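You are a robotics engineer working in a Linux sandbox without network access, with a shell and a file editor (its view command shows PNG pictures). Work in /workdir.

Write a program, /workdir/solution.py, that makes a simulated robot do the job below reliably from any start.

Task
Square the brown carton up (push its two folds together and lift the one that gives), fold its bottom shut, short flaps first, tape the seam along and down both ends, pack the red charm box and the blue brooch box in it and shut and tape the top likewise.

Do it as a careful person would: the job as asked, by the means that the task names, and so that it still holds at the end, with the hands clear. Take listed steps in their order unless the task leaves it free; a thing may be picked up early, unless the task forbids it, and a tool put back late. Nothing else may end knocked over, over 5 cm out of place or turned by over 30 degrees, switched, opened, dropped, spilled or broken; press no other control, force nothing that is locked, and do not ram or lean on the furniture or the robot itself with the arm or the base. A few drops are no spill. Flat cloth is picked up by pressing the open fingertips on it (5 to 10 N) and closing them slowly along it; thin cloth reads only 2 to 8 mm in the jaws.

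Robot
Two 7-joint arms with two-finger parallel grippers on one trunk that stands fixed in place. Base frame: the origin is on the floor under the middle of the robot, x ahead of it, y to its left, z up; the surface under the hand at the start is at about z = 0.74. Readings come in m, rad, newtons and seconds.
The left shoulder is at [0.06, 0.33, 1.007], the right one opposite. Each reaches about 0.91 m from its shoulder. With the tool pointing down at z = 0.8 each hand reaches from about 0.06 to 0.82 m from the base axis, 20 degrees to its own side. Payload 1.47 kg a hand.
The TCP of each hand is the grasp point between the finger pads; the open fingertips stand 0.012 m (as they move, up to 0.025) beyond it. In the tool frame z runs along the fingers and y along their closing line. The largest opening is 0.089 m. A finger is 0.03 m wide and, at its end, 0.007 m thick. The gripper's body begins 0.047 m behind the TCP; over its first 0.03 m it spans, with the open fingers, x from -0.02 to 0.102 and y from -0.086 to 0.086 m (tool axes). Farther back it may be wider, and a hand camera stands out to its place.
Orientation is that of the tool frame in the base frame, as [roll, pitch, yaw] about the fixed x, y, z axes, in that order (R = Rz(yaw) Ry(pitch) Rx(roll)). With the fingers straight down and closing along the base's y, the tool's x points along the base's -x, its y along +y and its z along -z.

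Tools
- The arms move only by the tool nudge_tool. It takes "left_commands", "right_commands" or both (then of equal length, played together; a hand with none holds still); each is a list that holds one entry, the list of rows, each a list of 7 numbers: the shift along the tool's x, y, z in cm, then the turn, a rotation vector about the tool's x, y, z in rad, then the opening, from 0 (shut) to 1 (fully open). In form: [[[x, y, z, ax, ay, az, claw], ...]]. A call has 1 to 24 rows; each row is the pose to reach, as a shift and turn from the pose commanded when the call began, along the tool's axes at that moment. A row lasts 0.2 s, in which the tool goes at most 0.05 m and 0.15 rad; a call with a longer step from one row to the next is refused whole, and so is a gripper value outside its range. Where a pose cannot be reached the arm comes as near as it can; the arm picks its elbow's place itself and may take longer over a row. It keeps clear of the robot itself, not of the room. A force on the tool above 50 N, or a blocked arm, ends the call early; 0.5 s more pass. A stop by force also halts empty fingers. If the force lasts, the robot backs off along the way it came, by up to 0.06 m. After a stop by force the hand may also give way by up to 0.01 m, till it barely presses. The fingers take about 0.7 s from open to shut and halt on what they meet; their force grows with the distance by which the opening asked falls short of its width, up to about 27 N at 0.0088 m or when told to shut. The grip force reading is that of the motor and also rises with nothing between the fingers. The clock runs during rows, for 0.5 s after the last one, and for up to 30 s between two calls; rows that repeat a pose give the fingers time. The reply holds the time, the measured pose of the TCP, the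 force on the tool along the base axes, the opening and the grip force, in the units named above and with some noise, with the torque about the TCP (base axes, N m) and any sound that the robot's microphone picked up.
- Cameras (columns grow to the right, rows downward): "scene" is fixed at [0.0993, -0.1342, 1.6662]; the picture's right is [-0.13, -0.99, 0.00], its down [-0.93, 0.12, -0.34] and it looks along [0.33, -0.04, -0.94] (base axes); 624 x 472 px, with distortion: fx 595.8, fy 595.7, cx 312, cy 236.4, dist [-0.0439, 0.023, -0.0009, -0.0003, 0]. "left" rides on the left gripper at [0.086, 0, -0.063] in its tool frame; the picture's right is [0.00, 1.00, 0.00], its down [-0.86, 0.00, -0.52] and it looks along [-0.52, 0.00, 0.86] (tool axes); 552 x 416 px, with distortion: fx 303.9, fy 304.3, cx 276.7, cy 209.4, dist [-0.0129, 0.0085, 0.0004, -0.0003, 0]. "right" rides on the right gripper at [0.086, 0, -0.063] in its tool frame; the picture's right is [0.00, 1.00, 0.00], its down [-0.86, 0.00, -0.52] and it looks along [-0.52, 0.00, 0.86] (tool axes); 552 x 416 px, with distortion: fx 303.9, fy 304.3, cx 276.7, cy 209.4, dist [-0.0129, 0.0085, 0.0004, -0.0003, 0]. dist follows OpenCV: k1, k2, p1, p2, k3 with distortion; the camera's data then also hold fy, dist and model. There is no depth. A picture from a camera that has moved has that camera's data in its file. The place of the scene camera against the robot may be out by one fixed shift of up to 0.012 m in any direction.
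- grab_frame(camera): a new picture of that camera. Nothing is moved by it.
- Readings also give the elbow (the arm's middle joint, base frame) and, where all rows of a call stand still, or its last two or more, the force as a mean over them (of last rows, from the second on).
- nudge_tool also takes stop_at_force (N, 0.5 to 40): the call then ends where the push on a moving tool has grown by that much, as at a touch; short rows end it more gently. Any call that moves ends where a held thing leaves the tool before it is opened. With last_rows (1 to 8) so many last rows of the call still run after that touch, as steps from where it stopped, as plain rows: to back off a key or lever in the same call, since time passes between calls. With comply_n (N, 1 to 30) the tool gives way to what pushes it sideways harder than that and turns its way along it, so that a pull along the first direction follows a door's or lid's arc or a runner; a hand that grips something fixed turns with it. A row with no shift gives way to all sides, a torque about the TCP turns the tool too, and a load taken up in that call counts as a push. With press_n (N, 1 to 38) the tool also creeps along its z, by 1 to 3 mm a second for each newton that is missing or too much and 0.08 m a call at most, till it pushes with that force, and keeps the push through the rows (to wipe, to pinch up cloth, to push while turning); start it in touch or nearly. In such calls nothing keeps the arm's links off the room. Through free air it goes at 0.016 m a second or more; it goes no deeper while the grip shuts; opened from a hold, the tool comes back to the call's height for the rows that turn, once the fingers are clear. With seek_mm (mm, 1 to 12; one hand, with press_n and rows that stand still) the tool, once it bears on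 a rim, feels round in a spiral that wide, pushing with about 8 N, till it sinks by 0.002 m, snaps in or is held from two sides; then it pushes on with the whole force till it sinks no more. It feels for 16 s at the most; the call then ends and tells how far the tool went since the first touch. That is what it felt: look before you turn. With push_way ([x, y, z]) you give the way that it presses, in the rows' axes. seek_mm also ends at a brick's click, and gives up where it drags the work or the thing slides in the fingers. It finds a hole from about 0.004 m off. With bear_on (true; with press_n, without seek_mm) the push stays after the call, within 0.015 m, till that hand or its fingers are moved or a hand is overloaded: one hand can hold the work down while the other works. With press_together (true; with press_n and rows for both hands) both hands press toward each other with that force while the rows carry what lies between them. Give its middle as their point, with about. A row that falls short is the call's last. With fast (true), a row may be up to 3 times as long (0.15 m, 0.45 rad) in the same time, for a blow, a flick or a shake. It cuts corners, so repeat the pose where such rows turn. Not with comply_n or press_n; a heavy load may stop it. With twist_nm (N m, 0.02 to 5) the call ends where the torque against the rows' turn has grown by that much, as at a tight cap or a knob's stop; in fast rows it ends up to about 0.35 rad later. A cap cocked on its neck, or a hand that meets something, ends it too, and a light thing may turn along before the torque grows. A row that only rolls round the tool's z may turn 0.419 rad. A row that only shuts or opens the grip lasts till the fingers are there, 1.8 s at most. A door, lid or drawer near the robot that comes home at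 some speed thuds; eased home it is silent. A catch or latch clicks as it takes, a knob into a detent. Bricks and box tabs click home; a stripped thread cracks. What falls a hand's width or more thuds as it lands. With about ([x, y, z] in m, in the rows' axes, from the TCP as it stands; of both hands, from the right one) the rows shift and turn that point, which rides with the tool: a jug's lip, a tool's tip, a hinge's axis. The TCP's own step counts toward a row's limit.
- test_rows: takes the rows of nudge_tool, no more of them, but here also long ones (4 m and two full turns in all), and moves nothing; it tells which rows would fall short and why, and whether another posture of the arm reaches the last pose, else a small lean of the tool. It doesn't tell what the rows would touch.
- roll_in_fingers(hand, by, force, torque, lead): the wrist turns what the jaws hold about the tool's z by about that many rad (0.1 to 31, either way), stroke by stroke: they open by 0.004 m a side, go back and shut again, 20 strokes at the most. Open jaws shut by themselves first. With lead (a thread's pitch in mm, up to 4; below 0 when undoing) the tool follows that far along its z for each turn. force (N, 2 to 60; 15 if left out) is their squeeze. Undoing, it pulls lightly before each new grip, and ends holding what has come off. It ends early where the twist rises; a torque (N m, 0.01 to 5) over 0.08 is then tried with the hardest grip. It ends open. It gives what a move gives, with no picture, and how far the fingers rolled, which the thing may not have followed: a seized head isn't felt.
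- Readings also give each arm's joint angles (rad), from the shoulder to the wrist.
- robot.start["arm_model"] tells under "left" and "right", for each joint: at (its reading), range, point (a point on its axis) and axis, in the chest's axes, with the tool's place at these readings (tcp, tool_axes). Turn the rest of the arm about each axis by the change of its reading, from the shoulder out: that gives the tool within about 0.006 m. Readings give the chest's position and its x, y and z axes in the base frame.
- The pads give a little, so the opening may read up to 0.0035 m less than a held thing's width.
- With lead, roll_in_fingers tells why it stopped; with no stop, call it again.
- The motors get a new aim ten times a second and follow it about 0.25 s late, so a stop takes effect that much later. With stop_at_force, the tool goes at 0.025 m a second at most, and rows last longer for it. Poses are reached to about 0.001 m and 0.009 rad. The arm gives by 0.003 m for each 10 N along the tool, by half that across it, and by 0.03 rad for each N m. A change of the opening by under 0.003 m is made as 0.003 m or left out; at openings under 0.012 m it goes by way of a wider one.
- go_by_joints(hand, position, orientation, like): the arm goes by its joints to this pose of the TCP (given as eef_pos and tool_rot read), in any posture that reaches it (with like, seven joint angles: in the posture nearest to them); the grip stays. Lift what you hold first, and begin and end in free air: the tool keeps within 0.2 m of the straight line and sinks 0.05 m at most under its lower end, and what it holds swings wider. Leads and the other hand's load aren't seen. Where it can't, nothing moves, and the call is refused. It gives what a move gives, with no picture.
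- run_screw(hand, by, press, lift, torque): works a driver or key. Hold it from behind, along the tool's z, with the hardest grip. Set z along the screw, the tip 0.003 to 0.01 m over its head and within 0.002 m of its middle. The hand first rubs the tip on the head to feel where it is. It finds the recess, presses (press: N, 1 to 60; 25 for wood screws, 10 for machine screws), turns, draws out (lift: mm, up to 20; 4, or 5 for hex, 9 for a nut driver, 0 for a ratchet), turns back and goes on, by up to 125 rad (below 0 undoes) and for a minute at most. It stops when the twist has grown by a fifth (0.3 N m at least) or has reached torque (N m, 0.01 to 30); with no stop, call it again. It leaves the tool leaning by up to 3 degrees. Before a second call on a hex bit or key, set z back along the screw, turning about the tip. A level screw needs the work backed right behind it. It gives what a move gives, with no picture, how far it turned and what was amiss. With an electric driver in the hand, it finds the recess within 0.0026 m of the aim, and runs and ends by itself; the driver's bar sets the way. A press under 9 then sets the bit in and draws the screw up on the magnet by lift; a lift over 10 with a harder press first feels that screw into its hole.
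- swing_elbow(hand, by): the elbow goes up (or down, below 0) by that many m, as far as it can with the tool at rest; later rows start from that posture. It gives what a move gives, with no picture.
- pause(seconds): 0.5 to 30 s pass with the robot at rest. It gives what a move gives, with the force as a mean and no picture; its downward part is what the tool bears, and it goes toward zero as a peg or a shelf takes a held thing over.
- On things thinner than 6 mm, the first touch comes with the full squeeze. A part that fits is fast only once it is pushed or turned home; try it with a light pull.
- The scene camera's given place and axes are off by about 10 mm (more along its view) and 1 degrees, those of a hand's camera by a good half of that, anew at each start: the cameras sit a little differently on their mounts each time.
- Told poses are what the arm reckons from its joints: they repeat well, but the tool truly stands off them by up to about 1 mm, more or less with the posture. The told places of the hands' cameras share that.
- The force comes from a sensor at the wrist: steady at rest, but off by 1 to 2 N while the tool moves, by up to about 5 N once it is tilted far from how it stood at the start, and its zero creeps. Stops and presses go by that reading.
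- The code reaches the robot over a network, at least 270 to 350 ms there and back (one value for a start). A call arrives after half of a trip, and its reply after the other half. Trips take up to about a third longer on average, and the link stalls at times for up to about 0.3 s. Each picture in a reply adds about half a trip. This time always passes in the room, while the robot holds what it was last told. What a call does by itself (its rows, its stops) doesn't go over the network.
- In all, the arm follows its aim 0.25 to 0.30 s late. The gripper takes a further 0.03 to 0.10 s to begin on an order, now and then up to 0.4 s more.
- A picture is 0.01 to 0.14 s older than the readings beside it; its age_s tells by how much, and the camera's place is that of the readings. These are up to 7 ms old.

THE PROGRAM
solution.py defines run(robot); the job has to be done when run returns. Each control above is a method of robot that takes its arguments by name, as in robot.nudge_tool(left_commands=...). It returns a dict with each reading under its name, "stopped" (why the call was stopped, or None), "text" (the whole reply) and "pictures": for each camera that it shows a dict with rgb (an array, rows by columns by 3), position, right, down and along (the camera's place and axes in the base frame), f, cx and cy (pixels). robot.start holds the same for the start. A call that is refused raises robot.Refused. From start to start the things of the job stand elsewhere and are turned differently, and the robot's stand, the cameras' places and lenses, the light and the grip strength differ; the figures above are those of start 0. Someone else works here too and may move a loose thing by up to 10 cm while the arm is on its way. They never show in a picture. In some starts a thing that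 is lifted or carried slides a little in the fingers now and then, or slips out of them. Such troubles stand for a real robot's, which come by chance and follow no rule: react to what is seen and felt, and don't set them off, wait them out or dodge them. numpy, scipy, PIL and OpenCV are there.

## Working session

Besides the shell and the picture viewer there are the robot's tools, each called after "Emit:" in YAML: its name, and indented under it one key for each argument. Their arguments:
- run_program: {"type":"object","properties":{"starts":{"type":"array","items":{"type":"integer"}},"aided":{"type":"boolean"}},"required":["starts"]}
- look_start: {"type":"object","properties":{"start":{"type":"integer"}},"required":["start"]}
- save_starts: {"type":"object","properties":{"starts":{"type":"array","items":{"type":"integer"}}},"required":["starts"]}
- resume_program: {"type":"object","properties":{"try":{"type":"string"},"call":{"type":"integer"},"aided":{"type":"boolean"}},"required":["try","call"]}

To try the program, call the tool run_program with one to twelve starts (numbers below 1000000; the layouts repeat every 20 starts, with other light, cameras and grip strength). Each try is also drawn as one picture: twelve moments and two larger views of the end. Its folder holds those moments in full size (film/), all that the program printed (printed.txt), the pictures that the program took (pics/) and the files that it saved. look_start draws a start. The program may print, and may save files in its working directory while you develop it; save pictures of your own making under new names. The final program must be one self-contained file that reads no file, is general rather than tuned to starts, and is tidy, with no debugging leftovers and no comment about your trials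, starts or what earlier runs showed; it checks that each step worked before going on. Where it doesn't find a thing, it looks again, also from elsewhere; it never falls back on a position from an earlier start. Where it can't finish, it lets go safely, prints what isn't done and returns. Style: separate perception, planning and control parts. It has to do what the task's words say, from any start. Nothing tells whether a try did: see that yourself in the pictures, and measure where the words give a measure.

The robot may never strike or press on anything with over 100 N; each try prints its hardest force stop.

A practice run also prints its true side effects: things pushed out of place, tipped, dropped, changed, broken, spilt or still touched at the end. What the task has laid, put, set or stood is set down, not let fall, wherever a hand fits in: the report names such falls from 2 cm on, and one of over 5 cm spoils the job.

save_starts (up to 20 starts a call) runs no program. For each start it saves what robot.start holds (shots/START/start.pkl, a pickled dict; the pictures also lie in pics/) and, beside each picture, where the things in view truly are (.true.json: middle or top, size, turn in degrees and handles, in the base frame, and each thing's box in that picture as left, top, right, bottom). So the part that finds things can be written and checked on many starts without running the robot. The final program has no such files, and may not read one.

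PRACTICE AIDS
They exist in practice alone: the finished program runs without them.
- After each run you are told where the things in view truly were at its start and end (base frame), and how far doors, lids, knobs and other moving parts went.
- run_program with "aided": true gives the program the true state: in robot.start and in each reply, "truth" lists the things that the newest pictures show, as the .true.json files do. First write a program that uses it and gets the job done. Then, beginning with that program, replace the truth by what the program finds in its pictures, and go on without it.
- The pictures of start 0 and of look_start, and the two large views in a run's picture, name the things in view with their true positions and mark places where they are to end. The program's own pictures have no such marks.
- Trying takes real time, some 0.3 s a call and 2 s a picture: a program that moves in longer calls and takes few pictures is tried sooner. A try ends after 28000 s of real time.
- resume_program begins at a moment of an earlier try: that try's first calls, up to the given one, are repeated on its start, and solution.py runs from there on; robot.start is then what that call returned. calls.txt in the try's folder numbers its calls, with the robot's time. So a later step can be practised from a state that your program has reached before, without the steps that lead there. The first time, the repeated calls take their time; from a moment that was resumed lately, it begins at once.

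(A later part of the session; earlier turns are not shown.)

```bash
cd /workdir && cat src/30_views.py src/35_finding.py src/40_watching.py; cat /tmp/b.py
```

```text
# ======================================================================================
# Perception: pictures and cameras
# ======================================================================================

# Hue, its leeway, and the strengths of tint at which likeness rises and falls, all against the table's grey.
COLOURS = {"grey": (0, 360, (-1, -0.5, 0.07, 0.13)), "tan": (57, 11, (0.24, 0.33, 0.60, 0.75)),
           "orange": (63, 11, (0.55, 0.70, 3, 4)), "red": (3, 16, (0.35, 0.55, 3, 4)),
           "blue": (-120, 22, (0.14, 0.24, 3, 4))}


class View:
    """A picture with the camera that took it and the robot's hull at that moment."""

    def __init__(self, camera, picture, spheres):
        self.camera = camera
        self.rgb = np.asarray(picture["rgb"], np.uint8)
        self.focal = vec(picture["f"], picture.get("fy", picture["f"]))
        self.middle = vec(picture["cx"], picture["cy"])
        self.dist = np.array(picture.get("dist", np.zeros(5)), float)
        axes = np.column_stack([picture["right"], picture["down"], picture["along"]])
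        self.told = Pose(vec(*picture["position"]), Rotation.from_matrix(axes).as_matrix())
        self.pose = self.told
        self.clear = self.clear_of(spheres)
        self.soft = cv2.GaussianBlur(self.rgb.astype(np.float32), (0, 0), 0.7) + 6
        self.shade = np.log(self.soft)
        self.tint = -np.diff(self.shade, axis=2)
        self.grey = np.zeros(2, np.float32)
        self.maps = {}

    def correct(self, mount, grey):
        """Apply what is known of the camera: its true place on its mount and its tint of the table."""
        self.pose, self.grey, self.maps = self.told.carry(mount), np.float32(grey), {}
        return self

    def likeness(self, colour):
        """From 0 to 1, how well each pixel has that colour."""
        if colour not in self.maps:
            hue, spread, strengths = COLOURS[colour]
            x, y = np.moveaxis(self.tint - self.grey, 2, 0)
            off = np.abs(wrap(np.degrees(np.arctan2(y, x)) - hue))
            like = np.interp(np.hypot(x, y), strengths, (0, 1, 1, 0)) * np.clip(2 - off / spread, 0, 1)
            self.maps[colour] = like.astype(np.float32)
        return self.maps[colour]

    def rays(self, pixels):
        """Directions in the camera's own axes."""
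        K = np.array([[self.focal[0], 0, self.middle[0]], [0, self.focal[1], self.middle[1]], [0, 0, 1]])
        flat = cv2.undistortPoints(np.asarray(pixels, float).reshape(-1, 1, 2), K, self.dist)[:, 0]
        return unit(np.c_[flat, np.ones(len(flat))])

    def project(self, points):
        local = (points - self.pose.p) @ self.pose.R
        xy = local[..., :2] / np.maximum(local[..., 2:], 1e-3)
        k1, k2, p1, p2, _ = self.dist
        x, y = np.clip(xy[..., 0], -2, 2), np.clip(xy[..., 1], -2, 2)
        r = x * x + y * y
        radial = 1 + k1 * r + k2 * r * r
        bent = np.stack([x * radial + 2 * p1 * x * y + p2 * (r + 2 * x * x),
                         y * radial + 2 * p2 * x * y + p1 * (r + 2 * y * y)], -1)
        return bent * self.focal + self.middle

    def clear_of(self, spheres):
        """1 where the robot cannot be in the picture, else 0."""
        height, width = self.rgb.shape[:2]
        grid = np.stack(np.meshgrid(np.arange(1.5, width, 4), np.arange(1.5, height, 4)), -1)
        centres = (spheres[:, :3] - self.told.p) @ self.told.R
        radii, reach = spheres[:, 3] * 1.1 + 0.008, norm(centres)
        seen = (reach > radii + 0.012) & (centres[:, 2] > 0)
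        hidden = self.rays(grid) @ unit(centres[seen]).T > np.sqrt(1 - (radii[seen] / reach[seen]) ** 2)
        clear = 1 - hidden.any(1).reshape(grid.shape[:2]).astype(np.float32)
        return cv2.resize(clear, (width, height), interpolation=cv2.INTER_NEAREST)

    def without(self, blocks):
        """The same view, blind where the blocks may hide something."""
        view = copy(self)
        view.clear = self.clear.copy()
        for block in blocks:
            corners = block._replace(half=block.half + 0.004).corners()
            points = np.concatenate([corners + (corner - corners) * t for corner in corners for t in (0, 0.25, 0.5)])
            points = points[(points - self.pose.p) @ self.pose.R[:, 2] > 0.005]
            if len(points) > 2:
                cv2.fillConvexPoly(view.clear, cv2.convexHull(np.int32(self.project(points))), 0.0)
        return view

    @staticmethod
    def sample(image, pixels):
        """Values of a map between its pixels; 0 outside of it."""
        flat = pixels.reshape(-1, 2).astype(np.float32)
        padded = np.resize(flat, (len(flat) // 1024 + 1, 1024, 2))
        values = cv2.remap(image, padded, None, cv2.INTER_LINEAR, borderMode=cv2.BORDER_CONSTANT)
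        return values.reshape(-1, *image.shape[2:])[:len(flat)].reshape(pixels.shape[:-1] + image.shape[2:])


def matched_rays(views):
    """Pairs of rays that meet in a feature: both views' numbers and the directions in their own axes."""
    sift, found, pairs = cv2.SIFT_create(1500, contrastThreshold=0.02, enable_precise_upscale=True), [], []
    for view in views:
        keys, marks = sift.detectAndCompute(cv2.cvtColor(view.rgb, cv2.COLOR_RGB2GRAY), view.clear.astype(np.uint8))
        enough = len(keys) > 10
        found.append(enough and (view.rays([k.pt for k in keys]), np.sqrt(marks / marks.sum(1, keepdims=True))))
    for i, j in itertools.combinations([k for k, f in enumerate(found) if f], 2):
        (rays_i, marks_i), (rays_j, marks_j) = found[i], found[j]
        base = views[j].told.p - views[i].told.p
        if norm(base) < 0.05:
            continue
        planes = unit(np.cross(base, rays_i @ views[i].told.R.T))
        unlike = np.sqrt(np.maximum(2 - 2 * marks_i @ marks_j.T, 0))
        unlike[np.abs(planes @ views[j].told.R @ rays_j.T) > 0.09] = 2
        order = np.argpartition(unlike, 1, axis=1)[:, :2]
        best, second = np.take_along_axis(unlike, order, 1).T
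        mutual = unlike.argmin(0)[order[:, 0]] == np.arange(len(order))
        pairs += [(i, j, rays_i[k], rays_j[order[k, 0]])
                  for k in np.flatnonzero(mutual & (best < 0.75 * second) & (best < 0.5))]
    return [np.array(column) for column in zip(*pairs)]


def calibrate(views):
    """Each camera's true place on its mount, such that the features of all views line up."""
    cameras = sorted({view.camera for view in views})
    doubt = np.array([vec(0.008, 0.008, 0.008, 0.014, 0.014, 0.014) * (1.0 if name == "scene" else 0.55)
                      for name in cameras])
    pairs = matched_rays(views)

    def corrections(x):
        return {name: Pose(row[:3], from_rotvec(row[3:])) for name, row in zip(cameras, x.reshape(-1, 6) * doubt)}

    def misses(x):
        fixes = corrections(x)
        poses = [view.told.carry(fixes[view.camera]) for view in views]
        p, R = np.array([pose.p for pose in poses]), np.array([pose.R for pose in poses])
        i, j, a, b = pairs
        a, b, base = np.einsum("nij,nj->ni", R[i], a), np.einsum("nij,nj->ni", R[j], b), p[j] - p[i]
        return (np.cross(a, b) * base).sum(1) / np.hypot(norm(np.cross(base, a)), norm(np.cross(base, b)))

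    x = np.zeros(doubt.size)
    if not pairs or len(pairs[0]) < 150:
        return corrections(x)
    for scale in (0.03, 0.015, 0.007, 0.004, 0.002, 0.002):
        weight = 1 / (1 + (misses(x) / scale) ** 2) / (3 * scale)
        x = least_squares(lambda y: np.r_[misses(y) * weight, y], x, max_nfev=4).x
    return corrections(x)


def table_tint(views):
    """The commonest near-neutral tint in front of the robot, in the views of one camera."""
    spots = level_grid(np.arange(0.25, 0.7, 0.01), np.arange(-0.5, 0.3, 0.01), TABLE)
    tints = []
    for view in views:
        pixels = view.project(spots)
        tints.append(view.sample(view.tint, pixels)[view.sample(view.clear, pixels) > 0.99])
    tints, grey = np.concatenate(tints), np.zeros(2)
    for reach in (0.2, 0.12, 0.08, 0.06, 0.05):
        near = tints[norm(tints - grey) < reach]
        grey = np.median(near, 0) if len(near) > 50 else grey
    return grey


def level_grid(xs, ys, z):
    return np.stack(np.broadcast_arrays(xs[:, None], ys[None, :], z), -1)


def colour_at(views, colour, points):
    """The likeness of a colour at points, over the views that show them, and how many do."""
    total, count = 0, 0
    for view in views:
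        pixels = view.project(points)
        seen = view.sample(view.clear, pixels)
        total, count = total + seen * view.sample(view.likeness(colour), pixels), count + seen
    return total / np.maximum(count, 1), count


# ======================================================================================
# Perception: finding things
# ======================================================================================

CELL = 0.004


class Sighting(NamedTuple):
    """support is the share of the thing's outline that the pictures bear out."""
    thing: Thing
    support: float


def find_table(views):
    """The grey top, from its near edge and its sides."""
    xs, ys = np.arange(0.0, 1.3, 0.005), np.arange(-1.0, 0.8, 0.005)
    grid = level_grid(xs, ys, TABLE)
    bright = [view.sample(view.shade[..., 1], view.project(grid)) for view in views]
    greys = [colour_at([view], "grey", grid) for view in views]
    total = 0
    for shade, (grey, seen) in zip(bright, greys):
        usual = shade[(grey > 0.5) & (grid[..., 0] > 0.25) & (grid[..., 0] < 0.7)]
        if len(usual):
            total = total + grey * (shade > np.median(usual) - 0.55)
    top = np.float32(total / np.maximum(sum(seen for _, seen in greys), 1))

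    def step(profile):
        return np.convolve(profile, np.r_[np.ones(4), 0, -np.ones(4)] / 4, "same")

    best = None
    for yaw in np.arange(-20, 20.1, 0.5):
        turned = grid @ turn(UP, yaw).T
        image = View.sample(top, (turned[..., 1::-1] - (ys[0], xs[0])) / 0.005)
        across, along = step(image[(xs > 0.3) & (xs < 0.7)].mean(0)), step(image[:, (ys > -0.45) & (ys < 0.15)].mean(1))
        near = np.argmax(along * (xs > 0.16) * (xs < 0.55))
        right, left = np.argmax(across * (ys < -0.25)), np.argmin(across * (ys > 0))
        sharpness = along[near] + across[right] - across[left]
        if best is None or sharpness > best[0]:
            pose = Pose(turn(UP, yaw) @ vec(xs[near], ys[right], 0), turn(UP, yaw))
            best = sharpness, Table(pose, ys[left] - ys[right])
    return best[1] if best[0] > 0.9 else None


def find_leaflet(views, table):
    """Blocks round the leaflet that stands at the back, from the features on its face."""
    i, j, a, b = matched_rays(views)
    p, R = np.array([view.pose.p for view in views]), np.array([view.pose.R for view in views])
    a, b, base = np.einsum("nij,nj->ni", R[i], a), np.einsum("nij,nj->ni", R[j], b), p[j] - p[i]
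    normal = np.cross(a, b)
    points = p[i] + a * ((np.cross(base, b) * normal).sum(1) / (normal ** 2).sum(1))[:, None]
    sure = (norm(normal) > 0.2) & (np.abs((base * unit(normal)).sum(1)) < 0.002)
    points = points[sure & (points[:, 2] > TABLE + 0.02) & (points[:, 2] < TABLE + 0.3) & (table.inset(points) > 0)]
    if len(points) < 30:
        return None
    terms = np.c_[np.ones(len(points)), points[:, 1], points[:, 2] - TABLE]
    picks = np.random.default_rng(0).integers(len(points), size=(200, 3))
    planes = (np.linalg.pinv(terms[picks]) @ points[picks, :1])[..., 0]
    face = np.abs(planes @ terms.T - points[:, 0]) < 0.005
    face = face[face.sum(1).argmax()]
    foot, drift, slant = np.linalg.lstsq(terms[face], points[face, 0], rcond=None)[0]
    axes = frame(UP, vec(1, -drift, 0))
    sideways = np.percentile((points[face] - vec(foot, 0, 0)) @ axes[:, 1], (0.5, 99.5))
    half = max(LEAFLET_SIZE[1] / 2, LEAFLET_SIZE[1] - 0.02 - np.ptp(sideways) / 2)
    stand = Pose(vec(foot, 0, TABLE) + axes[:, 1] * sideways.mean(), axes)
    lean = np.degrees(np.arctan(slant * axes[0, 0]))
    front = Pose(stand.p, axes @ turn(vec(0, 1, 0), lean))
    return [Block.between((0, -half, 0), (0.06, half, LEAFLET_SIZE[2] / cos(lean)), front),
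            Block.between((0.1, -half, 0), (LEAFLET_SIZE[0], half, LEAFLET_SIZE[2] * 0.75), stand)]


def likely_places(views, thing, centre, reach, yaws, table, count):
    """The thing at the few places and turns where its colours fit best."""
    marks = thing.marks()
    pad = int(max(norm(mark.points).max() for mark in marks) / CELL) + 2
    cells = 2 * int(reach / CELL / 2)
    xs, ys = (c + CELL * np.arange(-cells - pad, cells + pad + 1) for c in centre[:2])
    scores = np.zeros((len(yaws), cells + 1, cells + 1), np.float32)
    for mark in marks:
        grid = level_grid(xs, ys, mark.z)
        image = np.float32(colour_at(views, mark.colour, grid)[0] * (table.inset(grid) > -0.03))
        image = cv2.GaussianBlur(image, (0, 0), 0.8) * (mark.weight / len(mark.points))
        for score, yaw in zip(scores, yaws):
            for i, j in np.round(mark.points @ turn(UP, yaw)[:2, :2].T / CELL).astype(int) + pad:
                score += image[i:i + 2 * cells + 1:2, j:j + 2 * cells + 1:2]
    places = []
    for _ in range(count):
        k, i, j = np.unravel_index(scores.argmax(), scores.shape)
        if scores[k, i, j] > 0.2:
            places.append(thing.placed(vec(xs[pad + 2 * i], ys[pad + 2 * j]), yaws[k]))
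        scores[np.abs(wrap(yaws - yaws[k])) < 9, max(i - 1, 0):i + 2, max(j - 1, 0):j + 2] = 0
    return places


def outline(view, solids):
    """Points along the solids' outline in a view: two vertex numbers, share, outward normal, colour."""
    vertices = np.concatenate([solid.vertices for solid in solids])
    pixels, depths = np.float32(view.project(vertices)), (vertices - view.pose.p) @ view.pose.R[:, 2]
    covered = {solid.colour: np.zeros(view.clear.shape, np.uint8) for solid in solids}
    rows, first = [], 0
    for solid in solids:
        own = slice(first, first + len(solid.vertices))
        ring, first = first + cv2.convexHull(pixels[own], returnPoints=False)[:, 0], own.stop
        if depths[own].min() < 0.02:
            continue
        cv2.fillConvexPoly(covered[solid.colour], np.int32(pixels[ring] * 16), 1, cv2.LINE_8, 4)
        for a, b in zip(ring, np.roll(ring, -1)):
            dx, dy = pixels[b] - pixels[a]
            count = int(np.hypot(dx, dy) / 6 + 0.6) * solid.shows
            rows += [(a, b, (k + 0.5) / count, dy, -dx, list(covered).index(solid.colour)) for k in range(count)]
    rows = np.array(rows).reshape(-1, 6)
    a, b, share, normals = rows[:, 0].astype(int), rows[:, 1].astype(int), rows[:, 2:3], unit(rows[:, 3:5])
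    colours = np.array(list(covered))[rows[:, 5].astype(int)]
    at = view.project(vertices[a] * (1 - share) + vertices[b] * share)
    keep = np.minimum(view.sample(view.clear, at + 5 * normals), view.sample(view.clear, at - 5 * normals)) > 0.99
    for colour, mask in covered.items():
        keep &= (colours != colour) | (view.sample(mask, at + 2.2 * normals) + view.sample(mask, at + 5 * normals) == 0)
    return a[keep], b[keep], share[keep], normals[keep], colours[keep]


def nearest_edges(view, at, normals, colours, window):
    """How many pixels outward the colour really ends, and how clearly."""
    offsets = np.arange(-window - 4, window + 4.1, 0.5)
    pixels = at[:, None] + normals[:, None] * offsets[:, None]
    tangents = normals[:, None, ::-1] * (1, -1)
    rgb = 1 + sum(view.sample(view.soft, pixels + k * tangents) for k in (-1.5, 0, 1.5)) / 3
    like = np.zeros(pixels.shape[:2])
    for colour in set(colours):
        like[colours == colour] = view.sample(view.likeness(colour), pixels[colours == colour])
    change, usual = rgb[:, 10:-6] - rgb[:, 6:-10], rgb[:, 8:-8]
    lighter = (change * unit(usual)).sum(-1)
    strength = np.hypot(norm(change - lighter[..., None] * unit(usual)), 0.2 * lighter) / norm(usual)
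    inside = np.maximum.reduce([like[:, k:k - 16] for k in (0, 2, 4)])
    clarity = strength * inside * view.sample(view.clear, pixels[:, 8:-8] + 3 * normals[:, None]) * (1 - 0.85 * np.maximum(like[:, 13:-3], like[:, 15:-1]))
    peak = (clarity / (1 + (offsets[8:-8] / (1.5 * window)) ** 2)).argmax(1)
    near = strength * (np.abs(np.arange(strength.shape[1]) - peak[:, None]) <= 3)
    near = np.maximum(near - 0.6 * near.max(1, keepdims=True), 0) + 1e-12
    return near @ offsets[8:-8] / near.sum(1), np.clip(clarity[np.arange(len(peak)), peak] / 0.03, 0, 1)


def fit_outline(views, solids_for, doubts, windows=(12, 8, 5, 3, 3)):
    """The changes, of about the size of doubts, with which a model's outline lies on the pictures' edges."""
    x, support = np.zeros(len(doubts)), 0.0
    for window in windows:
        solids = solids_for(x * doubts)
        shapes = np.array([np.concatenate([solid.vertices for solid in solids_for((x + nudge) * doubts)])
                           for nudge in np.r_[np.zeros((1, len(x))), 0.01 * np.eye(len(x))]])
        found = []
        for view in views:
            a, b, share, normals, colours = outline(view, solids)
            if len(a) > 3:
                at = view.project(shapes[:, a] * (1 - share) + shapes[:, b] * share)
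                slopes = ((at[1:] - at[0]) * normals).sum(-1).T / 0.01
                found.append((slopes, *nearest_edges(view, at[0], normals, colours, window)))
        if sum(len(f[0]) for f in found) < 20:
            return x * doubts, 0.0
        slopes, gaps, clarity = map(np.concatenate, zip(*found))
        step = np.zeros(len(x))
        for scale in (window, window / 2, window / 3, window / 3):
            weight = 0.2 * clarity / (1 + ((gaps - slopes @ step) / scale) ** 2) ** 2
            step = np.linalg.solve(slopes.T * weight @ slopes + np.eye(len(x)), slopes.T @ (weight * gaps) - x)
        x = x + step
        support = float(np.mean((clarity > 0.4) & (np.abs(gaps - slopes @ step) < 2)))
    return x * doubts, support


def refine(views, thing):
    change, support = fit_outline(views, lambda x: thing.varied(x).solids(), thing.doubts())
    return Sighting(thing.varied(change), support)


def bare_share(views, thing):
    """The share of a thing's silhouette in which the pictures show the bare table."""
    bare = []
    for view in views:
        covered = np.zeros(view.clear.shape, np.uint8)
        for solid in thing.solids():
            cv2.fillConvexPoly(covered, cv2.convexHull(np.int32(view.project(solid.vertices))), 1)
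        bare.append(view.likeness("grey")[cv2.erode(covered, np.ones((5, 5))) * view.clear > 0])
    return np.concatenate(bare).sum() / (1 + sum(map(len, bare)))


def refine_held(views, thing, pinch):
    """A thing in the jaws may have slid along the pads, which lie across its y, and turned about the pinch.

    The fit's other changes only take up the camera's errors.
    """
    def slid(x):
        R = from_rotvec(x[3:])
        return replace(thing, pose=thing.pose.carry(Pose(pinch - R @ pinch + x[:3], R)))

    doubts = vec(0.01, 0.0007, 0.004, 0.008, 0.1, 0.008)
    fits = [fit_outline(views, lambda x: slid(x).solids(), doubts, (40, 24, 12, 8, 5, 5)[first:]) for first in (3, 1, 0)]
    change, support = next(fit for fit in fits if fit[1] > max(support for _, support in fits) - 0.05)
    return Sighting(slid(change * (1, 0, 1, 0, 1, 0)), support)


def find(views, thing, table, reach=None, turns=180):
    """The best sighting of a thing within reach of where it is thought to be, or else on the whole table."""
    centre = thing.pose.p if reach else table.pose.points(vec(TABLE_DEPTH / 2, table.width / 2, 0))
    yaws = thing.yaw + np.arange(-turns, turns + 1, 5.0)
    guesses = likely_places(views, thing, centre, reach or table.width / 2 + 0.05, yaws, table, 3)
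    return max((refine(views, guess) for guess in guesses + [thing] * bool(reach)),
               key=lambda sighting: sighting.support, default=Sighting(thing, 0.0))


def right_way_round(views, flat):
    """A flat carton's outline fits two ways; the slots of its upper layer tell which is true."""
    def slot_darkness(carton):
        level = Pose(at_height(carton.pose.p, TABLE + 0.01), turn(UP, carton.yaw))
        spots = level.points(level_grid(np.arange(-0.044, -0.017, 0.001), np.r_[-115:-55:5, 60:120:5] / 1000, 0.0))
        depth = 0.0
        for view in views:
            pixels = view.project(spots)
            seen = view.sample(view.clear, pixels).min(0) > 0.99
            if seen.sum() > 5:
                profile = view.sample(view.shade[..., 1], pixels)[:, seen].mean(1)
                depth += np.median(profile) - profile.min()
        return depth

    return refine(views, max((flat, flat.moved(0, 0, 180)), key=slot_darkness))


def tape_shown(views, carton, end=0):
    """For stretches of the seam, or of the end at 1 or -1, whether tape shows there; None where no view tells.

    Tape differs in tint from the card beside it.
    """
    up = carton.upper_end * UP
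    if end:
        normal, middles = end * X, [end * X * (HALF_LENGTH + BOARD) + up * height for height in (0.038, 0.024, 0.009)]
    else:
        normal, middles = up, [X * along + up * (LONG_HINGE + BOARD) for along in np.linspace(-0.094, 0.094, 10)]
    across = vec(-0.055, -0.047, -0.014, -0.008, 0.008, 0.014, 0.047, 0.055)[:, None, None] * Y
    verdicts = []
    for middle in middles:
        patch = carton.pose.points(middle + across + np.linspace(-0.004, 0.004, 5)[:, None] * np.cross(Y, normal))
        contrasts = []
        for view in views:
            pixels = view.project(patch)
            facing = unit(view.pose.p - carton.pose.points(middle)) @ carton.pose.R @ normal
            if facing > 0.35 and view.sample(view.clear, pixels).min() > 0.99:
                tints = view.sample(view.tint, pixels).mean(1)
                contrasts.append(norm(tints[2:6] - tints[[0, 1, 6, 7]].mean(0)).min())
        verdicts.append(bool(max(contrasts) > 0.055) if contrasts else None)
    return verdicts


def shows_inside(views, carton, box):
    """Whether a good part of a box's lid shows on the carton's floor."""
    length, width, height = BOX_SIZES[box.colour]
    spots = level_grid(np.arange(-HALF_LENGTH, HALF_LENGTH, CELL), np.arange(-HALF_WIDTH, HALF_WIDTH, CELL), height)
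    spots = at_height(carton.pose.p, carton.floor_height) + spots @ turn(UP, carton.yaw).T
    return max(colour_at([view], box.colour, spots)[0].sum() for view in views) * CELL ** 2 > 0.15 * length * width


# ======================================================================================
# Perception: keeping track
# ======================================================================================

ENOUGH_SUPPORT = {"carton": 0.6, "tape gun": 0.55, "red box": 0.4, "blue box": 0.4}


def believed(sighting):
    return sighting.support >= ENOUGH_SUPPORT[sighting.thing.name]


class Eyes:
    """Takes pictures and corrects them by what is known of each camera."""

    def __init__(self, hands):
        self.hands, self.mounts, self.greys = hands, {}, {}

    def calibrate(self, views):
        self.mounts = calibrate(views)
        for camera, mount in self.mounts.items():
            self.greys[camera] = table_tint([view.correct(mount, (0, 0)) for view in views if view.camera == camera])
        for view in views:
            self.corrected(view)

    def corrected(self, view):
        return view.correct(self.mounts[view.camera], self.greys[view.camera])

    def look(self, *cameras):
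        return [self.corrected(self.hands.picture(camera)) for camera in cameras or ("scene", *SIDES)]


def first_world(views):
    """The table and all that is on it, from pictures alone."""
    table = find_table(views)
    leaflet = table and find_leaflet(views, table)
    if not table:
        raise Setback("the table was not found")
    world = World(table, leaflet or [Block.between((0.34, 0, 0), (TABLE_DEPTH, table.width, TABLE + 0.28), table.pose)])
    for thing in (Carton.flat(), Box.lying("red"), Box.lying("blue"), Gun.lying()):
        sighting = find(views, thing, table)
        if not believed(sighting):
            raise Setback(f"the {thing.name} was not found")
        world.things[thing.name] = sighting.thing
    world.things["carton"] = right_way_round(views, world.things["carton"]).thing
    return world


def unhidden(views, world, thing):
    """The views, blind where other things may hide a small thing or be taken for it."""
    others = [block for name, known in world.things.items() if name != thing.name for block in known.blocks()]
    return views if thing.name == "carton" else [view.without(others) for view in views]


def follow_up(views, world, guesses, anywhere=False):
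    """The best sighting of a thing that is in one of some states: where it is expected, near there, or anywhere."""
    def merit(sighting):
        """A box's pale base looks like the table, so that does not count against it."""
        return sighting.support - (0 if isinstance(sighting.thing, Box) else 4 * bare_share(views, sighting.thing))

    def best_of(sightings):
        return max(sightings, key=lambda sighting: merit(sighting) + 0.04 * (sighting is sightings[0]))

    def doubtful(sighting):
        return sighting.support < ENOUGH_SUPPORT[sighting.thing.name] + 0.15

    views = unhidden(views, world, guesses[0])
    best = best_of([refine(views, guess) for guess in guesses])
    if doubtful(best):
        best = best_of([find(views, guess, world.table, 0.13, 60) for guess in guesses])
    if anywhere:
        best = best_of([best] + [find(views, guess, world.table) for guess in guesses + guesses[0].upsets()])
    return best


def has_moved(views, world, thing):
    """Whether a thing is not where it is expected, or else fits clearly better elsewhere."""
    here, best = refine(unhidden(views, world, thing), thing), follow_up(views, world, [thing])
    likelier = best if best.support > here.support + 0.15 else here
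    return here.support < 0.2 or likelier.thing.distance(thing) > 0.018


exec(open('/workdir/dev/pt.py').read())
r='070_start45/'
g=Gun.lying().upsets()[1].placed(vec(.564,-.171),10)
v=rec(r,288)['view']; c=v.project(g.pose.points(vec(-.14,.04,0)))
for px in ((481,412),(489,411),(543,467),(547,546),(505,547),(495,470)):
    p=c+(vec(*px)-vec(345,345))/1.5-114.5; ray=v.pose.R@v.rays(p)[0]; P=v.pose.p+ray*(TABLE+.056-v.pose.p[2])/ray[2]; print((g.pose.inverse().points(P)*1000).round()[:2],end=' ')
for a,b in((240,246),(249,290)):
    D=[rec(r,n) for n in ns(r) if a<n<=b]; s=follow_up([d['view'] for d in D],D[-1]['world'],[Gun.lying().placed(vec(.66,-.28),0)],True); print(s.support,s.thing.upper_side,s.thing.pose.p,s.thing.yaw)
r='051_start2/'
for a,b in((236,243),):
    D=[rec(r,n) for n in ns(r) if a<n<=b]; s=follow_up([d['view'] for d in D],D[-1]['world'],[Gun.lying().placed(vec(.66,-.28),0)],True); print(s.support,s.thing.upper_side,s.thing.pose.p,s.thing.yaw)
```

```bash
cd /workdir && cat src/80_job.py src/90_run.py
```

```text
# ======================================================================================
# The job
# ======================================================================================

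ATTEMPTS = 5


class Held(NamedTuple):
    """A thing as it lay, the pose on it at which the tool took it, and the opening that frees it."""
    thing: Thing
    grasp: Pose
    open_grip: float


class Bench:
    """Keeps track of where things are, and brings the hands to them."""

    def __init__(self, robot):
        self.hands = Hands(robot)
        self.planner = Planner(self.hands.arms)
        self.eyes, self.mover, self.worker = Eyes(self.hands), Mover(self.hands, self.planner), Worker(self.hands)
        self.world, self.rounds = None, 0
        self.views, self.rivals, self.held, self.lost, self.homes = [], [], {}, {}, {}

    @property
    def carton(self):
        return self.world.things["carton"]

    @property
    def tactics(self):
        return Tactics(self.planner, self.world)

    def adopt(self, world):
        self.world, self.mover.blocks, self.mover.middle = world, world.blocks, world.middle

    def expect(self, carton, *rivals):
        """Note the state that the carton should be in, and others that it may be in instead."""
        self.world.things["carton"], self.rivals = carton, list(rivals)

    def in_hand(self, side):
        thing, grasp, _ = self.held[side]
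        return replace(thing, pose=self.hands.pose(side).carry(grasp.inverse()))

    def look(self, *cameras):
        hiding = [block for side in self.held for block in self.in_hand(side).blocks()]
        return [view.without(hiding) for view in self.eyes.look(*cameras)]

    def tour(self):
        """Bring the free hands' cameras to one viewpoint after another, a little elsewhere each time round."""
        shift = 0.05 * heading(110 * self.rounds) * bool(self.rounds)
        self.rounds += 1
        self.mover.stand_by()
        for side in [side for side in SIDES if side not in self.held]:
            out = self.hands.arms[side].mirror
            y = out * 0.25 - 0.1
            for eye, target, rolls in (((0.33, y, 1.2), (0.62, -0.12, TABLE), (150, 180, 210)),
                                       ((0.38, y - out * 0.22, 1.22), (0.62, out * 0.1 - 0.1, TABLE), (90, -90)),
                                       ((0.36, y - out * 0.05, 1.19), (0.7, -0.12, 0.8), (0,)),
                                       ((0.42, y, 1.28), (0.48, y - out * 0.06, TABLE), (0,))):
                if self.mover.point_camera(side, eye + shift, vec(*target), rolls):
                    yield side
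            self.mover.stand_by(side)
        yield from ("scene", *SIDES)

    def survey(self):
        """Look at the table from many places, which also tells how the cameras sit."""
        self.views = [self.hands.picture(camera) for camera in self.tour()]
        self.eyes.calibrate(self.views)
        self.adopt(first_world(self.views))

    def update(self, sought=()):
        """Take over what the latest views show; returns the names of the things that they do."""
        seen = set()
        for name, thing in {**self.world.things, **self.lost}.items():
            guesses = [thing, *self.rivals] if name == "carton" else [thing]
            sighting = follow_up(self.views, self.world, guesses, name in sought or name in self.lost)
            if believed(sighting):
                self.world.things[name] = sighting.thing
                self.lost.pop(name, None)
                seen.add(name)
        return seen

    def review(self, *wanted):
        """Stand back and see where everything is; look from other places for the carton and what else is wanted."""
        self.mover.stand_by()
        self.views = self.look()
        missing = {"carton", *wanted} - self.update()
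        if missing:
            self.views = [view for camera in self.tour() for view in self.look(camera)]
            missing -= self.update(missing)
        if missing:
            raise Setback(f"the {missing.pop()} was not found")
        self.rivals = []

    def locate(self, name):
        if name in self.lost:
            self.review(name)
        return self.world.things[name]

    def approach(self, name, planning):
        """Bring the hands over a thing that is still where it was seen; returns the plan and its paths."""
        plan, confirmed = None, False
        for _ in range(ATTEMPTS):
            thing = self.locate(name)
            plan = plan if confirmed else planning(thing)
            if not plan:
                raise Cramped(f"the hands have no room at the {name}")
            self.mover.begin(plan, thing)
            views = unhidden(self.look("scene", *plan.tracks), self.world, thing)
            sighting = refine(views, thing)
            clear = believed(sighting) or confirmed and sighting.support > 0.6 * ENOUGH_SUPPORT[name]
            if clear and sighting.thing.distance(thing) < (0.02 if confirmed else 0.01):
                thing = self.world.things[name] = refine(views + unhidden(self.views, self.world, thing), thing).thing
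                paths = plan.paths(thing)
                self.worker.play(paths, "hover")
                return plan, paths
            self.review(name)
            confirmed = self.world.things[name].distance(thing) < 0.005
        raise Setback(f"the {name} does not keep still")

    def close_in(self, name, planning):
        """Go on till the hands all but touch the thing, and take a last look."""
        plan, paths = self.approach(name, planning)
        self.worker.approach(paths, "near")
        if has_moved(self.look("scene", *paths), self.world, self.world.things[name]):
            self.worker.approach(paths, "hover")
            raise Setback(f"the {name} has moved")
        return plan, paths

    def work_on_carton(self, planning, action, outcomes=None):
        """Do something to the carton and see what has become of it; outcomes gives its likely states."""
        plan, paths = self.close_in("carton", planning)
        self.expect(*(outcomes(self.carton) if outcomes else [plan.goal]), self.carton)
        action(paths)
        self.review()

    def pick_up(self, name, planning, grasp, width, load):
        paths = self.close_in(name, planning)[1]
        (side, path), = paths.items()
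        self.worker.grasp(paths, width)
        self.hands.load[side], self.mover.cares[side] = load, carrying_cares(grasp, self.world.table)
        self.held[side] = Held(self.world.things.pop(name), grasp, path["near"][0].grip)
        self.homes.setdefault(name, self.held[side].thing)
        self.worker.play(paths, "lift", step=0.012)

    def present_grasp(self, side):
        """The tool's pose on the thing that it holds, which may have slid in the fingers."""
        if not self.hands.holds(side):
            raise Setback("the hand lost what it held")
        thing, grasp, _ = self.held[side]
        sighting = refine_held(self.eyes.look(side), self.in_hand(side), grasp.p)
        if sighting.support < 0.3 or thing.upper_side < 1:
            return grasp
        return sighting.thing.pose.inverse().carry(self.hands.pose(side)).gripping(grasp.grip)

    def sound_grasp(self, side, leeway):
        """The present grasp; what has slid too far is put down, to be taken anew."""
        grasp, held, palm = self.present_grasp(side), self.held[side], vec(0, 0, -0.1)
        if norm(grasp.points(palm) - held.grasp.points(palm)) > leeway:
            self.mover.stand_by(other(side))
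            self.put_down(side, held.thing)
            raise Setback(f"the {held.thing.name} had slid in the fingers")
        return grasp

    def put_down(self, side, there):
        _, grasp, open_grip = self.held[side]
        plan = self.tactics.put_back(there, side, grasp, open_grip)
        if not plan:
            raise Setback(f"the place for the {there.name} is out of reach")
        self.mover.begin(plan, there)
        self.worker.set_down({side: putting_back(there, self.present_grasp(side), open_grip)})
        self.let_go(side)
        self.world.things[there.name] = there
        self.review(there.name)

    def let_go(self, side):
        self.hands.load[side], self.mover.cares[side] = NO_LOAD, ()
        return self.held.pop(side).thing

    def recover(self):
        """After a setback, get clear and see how things stand."""
        for side in [side for side in self.held if not self.hands.holds(side)]:
            thing = self.let_go(side)
            self.lost[thing.name] = thing
        if self.world:
            self.worker.withdraw(self.carton)
            self.review()


class Job(Bench):
    """Each step looks, plans, acts and checks; after a Setback it can be run again."""

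    def __init__(self, robot):
        super().__init__(robot)
        self.berth_way, self.packed, self.rips = None, {}, Counter()

    def square(self):
        for limit in (EASY, HARD, HARD):
            if self.carton.skew < 10 and worst([self.tactics.square(self.carton)]) > limit:
                self.work_on_carton(self.tactics.drag_to_square, self.worker.drag)
        if self.carton.skew < SQUARE_ENOUGH:
            self.work_on_carton(self.tactics.square, self.worker.square,
                                lambda carton: [carton.opened(skew) for skew in (84, 70, 50, 30)])
        if self.carton.skew < SQUARE_ENOUGH:
            raise Setback("the carton is not square")

    def turn_up(self, end):
        def need(carton):
            return [self.tactics.fold_short(carton) if end == BOTTOM else self.tactics.carry(carton, carton, 0.02)]

        for _ in range(6):
            if self.carton.upper_end == end:
                return
            self.work_on_carton(lambda carton: self.tactics.tip_toward(carton, end, need), self.worker.tip)
        raise Setback("the carton did not turn over")

    def make_room(self, need):
        """Carry the carton to where what comes next is easy, unless it is so already."""
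        lift = 0.005 if self.packed else 0.02
        action = self.worker.tip if self.carton.long_flaps.max() > LONG_FOLDED else self.worker.carry
        for limit in (EASY, HARD):
            if worst(need(self.carton)) > limit:
                self.work_on_carton(lambda carton: self.tactics.carry_for(carton, need, lift), action)

    def fold_short(self, end):
        self.turn_up(end)
        for deepest in SHORT_FOLD + vec(0, 10):
            if self.carton.short_flaps.min() < SHORT_FOLDED:
                if not self.tactics.fold_short(self.carton):
                    self.make_room(lambda carton: [self.tactics.fold_short(carton)])
                self.work_on_carton(partial(self.tactics.fold_short, deepest=deepest), self.worker.fold_short,
                                    lambda carton: [carton.folded(angle) for angle in (SHORT_REST, SHORT_REST / 2)])
        if self.carton.short_flaps.min() < SHORT_FOLDED:
            raise Setback("the short flaps did not stay down")

    def fold_long(self, end):
        self.fold_short(end)
        if self.carton.long_flaps.max() < LONG_FOLDED:
            self.make_room(self.tactics.for_taping)
        if self.carton.long_flaps.min() < LONG_FOLDED:
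            self.work_on_carton(self.tactics.fold_long, self.worker.fold_long, lambda carton: [
                carton.folded(90, angles) for angles in (LONG_REST, (LONG_REST, 0), (0, LONG_REST))])
        if self.carton.long_flaps.min() < LONG_FOLDED:
            raise Setback("the long flaps did not fold")

    def right_gun(self):
        plan, paths = self.close_in(Gun.name, lambda gun: self.tactics.right_gun(gun, self.homes.get(Gun.name, gun)))
        self.lost[Gun.name] = self.world.things[Gun.name] = plan.goal
        self.worker.carry(paths)

    def take_gun(self):
        if self.held:
            return
        for _ in range(3):
            if not self.tactics.take_gun(self.locate(Gun.name)):
                self.right_gun()
        self.pick_up(Gun.name, self.tactics.take_gun, GUN_GRASP, HANDLE_HIGH[1] - HANDLE_LOW[1], gun_load(GUN_GRASP))

    def tape(self, end):
        if self.carton.upper_end != end or not self.tactics.tape(self.carton):
            self.put_gun_back()
            self.fold_long(end)
            self.make_room(self.tactics.for_taping)
        self.take_gun()
        plans = self.tactics.tape(self.carton)
        if not plans:
            raise Setback("the seam is out of the gun's reach")
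        rolling, shut, steady = plans
        self.mover.begin(rolling, self.carton)
        self.mover.begin(shut, self.carton)
        views = self.look("scene", "left")
        sighting = refine(views, self.carton)
        if sighting.support < 0.4 or sighting.thing.distance(self.carton) > 0.015:
            raise Setback("the carton has moved")
        self.expect(refine(views + self.views, self.carton).thing)
        grasp, (direction,) = self.sound_grasp("right", 0.025), rolling.tracks["right"].choice
        taper = Taper(self.worker, taping(self.carton, grasp, direction), direction, self.rips)
        self.expect(self.carton.folded(90, 90), self.carton.folded(90, LONG_REST))
        with self.worker.holding(shut.paths(self.carton)):
            taper.start()
        self.mover.stand_by("left")
        taper.cross()
        self.mover.begin(steady, self.carton)
        with self.worker.holding(steady.paths(self.carton)):
            taper.finish()
        self.review()
        if self.carton.long_flaps.min() < SHUT or self.tape_is_missing():
            raise Setback("the tape does not cover the seam and both ends")
        self.expect(self.carton.sealed())
        self.rips.clear()

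    def tape_is_missing(self):
        """An end that the pictures leave in doubt is looked at from close by; out of reach, the sound has to tell."""
        carton = self.carton
        for end in BOTH_WAYS:
            wall = level_frame(carton, carton.lid_height - 0.03, end).carry(Pose(X * HALF_LENGTH, np.eye(3)))
            eyes = [wall.points(vec(x, y, z)) for x, z in ((0.17, 0.22), (0.11, 0.2), (0.12, 0.27)) for y in (0, 0.1, -0.1)]
            if not all(tape_shown(self.views, carton, end)):
                if any(self.mover.point_camera("left", eye, wall.p) for eye in eyes):
                    self.views += self.look("left")
        self.mover.stand_by()
        shown = {end: tape_shown(self.views, carton, end) for end in (0, *BOTH_WAYS)}
        return (any(False in stretches for stretches in shown.values())
                or any(None in shown[end] and self.rips[end] < len(shown[end]) for end in BOTH_WAYS))

    def put_gun_back(self):
        home = self.homes.get(Gun.name)
        if home and (self.held or not self.locate(Gun.name).lies_like(home)):
            self.take_gun()
            self.put_down("right", home)
            if not self.locate(Gun.name).lies_like(home):
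                raise Setback("the tape gun is not in its place")
        self.homes.pop(Gun.name, None)

    def take_box(self, box):
        if not self.held:
            box = self.locate(box.name)
            self.pick_up(box.name, self.tactics.take_box, box_grasp(box), 2 * box.half[1], box_load(box))
        return next(iter(self.held))

    def make_way(self):
        """Put down what is held, or else put the box that is most in the way further off."""
        for side, held in self.held.items():
            return self.put_down(side, held.thing)
        for box in sorted(self.world.boxes, key=lambda box: box.blocks()[0].distance(self.world.middle)):
            take = self.tactics.take_box(box)
            there = take and self.tactics.out_of_the_way(box, *take.tracks)
            if there:
                return self.put_down(self.take_box(box), there)

    def for_packing(self, carton):
        return self.tactics.for_packing(carton, [self.berth_way] if self.packed else BERTH_WAYS)

    def prepare_packing(self):
        self.make_room(self.for_packing)
        plans = self.for_packing(self.carton)
        if worst(plans) == np.inf:
            raise Cramped("the carton cannot be packed where it stands")
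        self.berth_way, = (track.choice for track in plans[0].tracks.values())

    def is_inside(self, box):
        """Look into the carton for a box, from right above it if it does not show at once."""
        if shows_inside(self.views, self.carton, box):
            return True
        for side in SIDES:
            if self.mover.point_camera(side, at_height(self.carton.pose.p, TABLE + 0.4), self.carton.pose.p):
                return shows_inside(self.look(side), self.carton, box)
        return False

    def pack(self, colour):
        box = Box.lying(colour)
        if box.name not in self.lost or not self.is_inside(box):
            if not self.held:
                self.locate(box.name)
                if worst(self.tactics.for_packing(self.carton, [self.berth_way])) > HARD:
                    self.prepare_packing()
            side = self.take_box(box)
            box = self.held[side].thing
            self.approach("carton", lambda carton: self.tactics.pack(carton, box, side, self.berth_way))
            grasp = self.sound_grasp(side, 0.011)
            self.worker.set_down({side: packing(self.carton, box, grasp, *self.berth_way)})
            lay = self.let_go(side)
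            self.review()
            if box.upper_side >= 0 and not self.is_inside(box):
                self.lost[box.name] = lay
                raise Setback(f"the {box.name} is not in the carton")
        self.packed[box.name] = self.lost.pop(box.name, box)
        self.mover.stand_by()

    def steps(self):
        def closing(name, end):
            return [(f"fold the {name}'s short flaps", partial(self.fold_short, end)),
                    (f"fold the {name}'s long flaps", partial(self.fold_long, end)), ("take the tape gun", self.take_gun),
                    (f"tape the {name}", partial(self.tape, end)), ("put the tape gun back", self.put_gun_back)]

        return [("find the things", self.survey), ("square the carton up", self.square),
                ("turn its bottom up", partial(self.turn_up, BOTTOM)), *closing("bottom", BOTTOM),
                ("turn its top up", partial(self.turn_up, TOP)), ("set it ready for packing", self.prepare_packing),
                ("pack the red box", partial(self.pack, "red")), ("pack the blue box", partial(self.pack, "blue")),
                *closing("top", TOP)]

    def attempt(self, name, step):
        """Try a step till it works; tells whether it did."""
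        trouble = None
        for _ in range(ATTEMPTS):
            try:
                if trouble:
                    self.recover()
                if isinstance(trouble, Cramped):
                    self.make_way()
                step()
                return True
            except (Setback, self.hands.robot.Refused) as setback:
                trouble = setback
                print(f"Could not {name} yet: {setback}")
        return False

    def give_up(self):
        """Put down what is held and get clear."""
        with suppress(Setback, self.hands.robot.Refused):
            self.recover()
        for side, held in list(self.held.items()):
            with suppress(Setback, self.hands.robot.Refused):
                self.put_down(side, held.thing)

    def do(self):
        steps = self.steps()
        while steps and self.attempt(*steps[0]):
            del steps[0]
        if steps:
            self.give_up()
            print("Not done:", "; ".join(name for name, _ in steps))


def run(robot):
    Job(robot).do()
```

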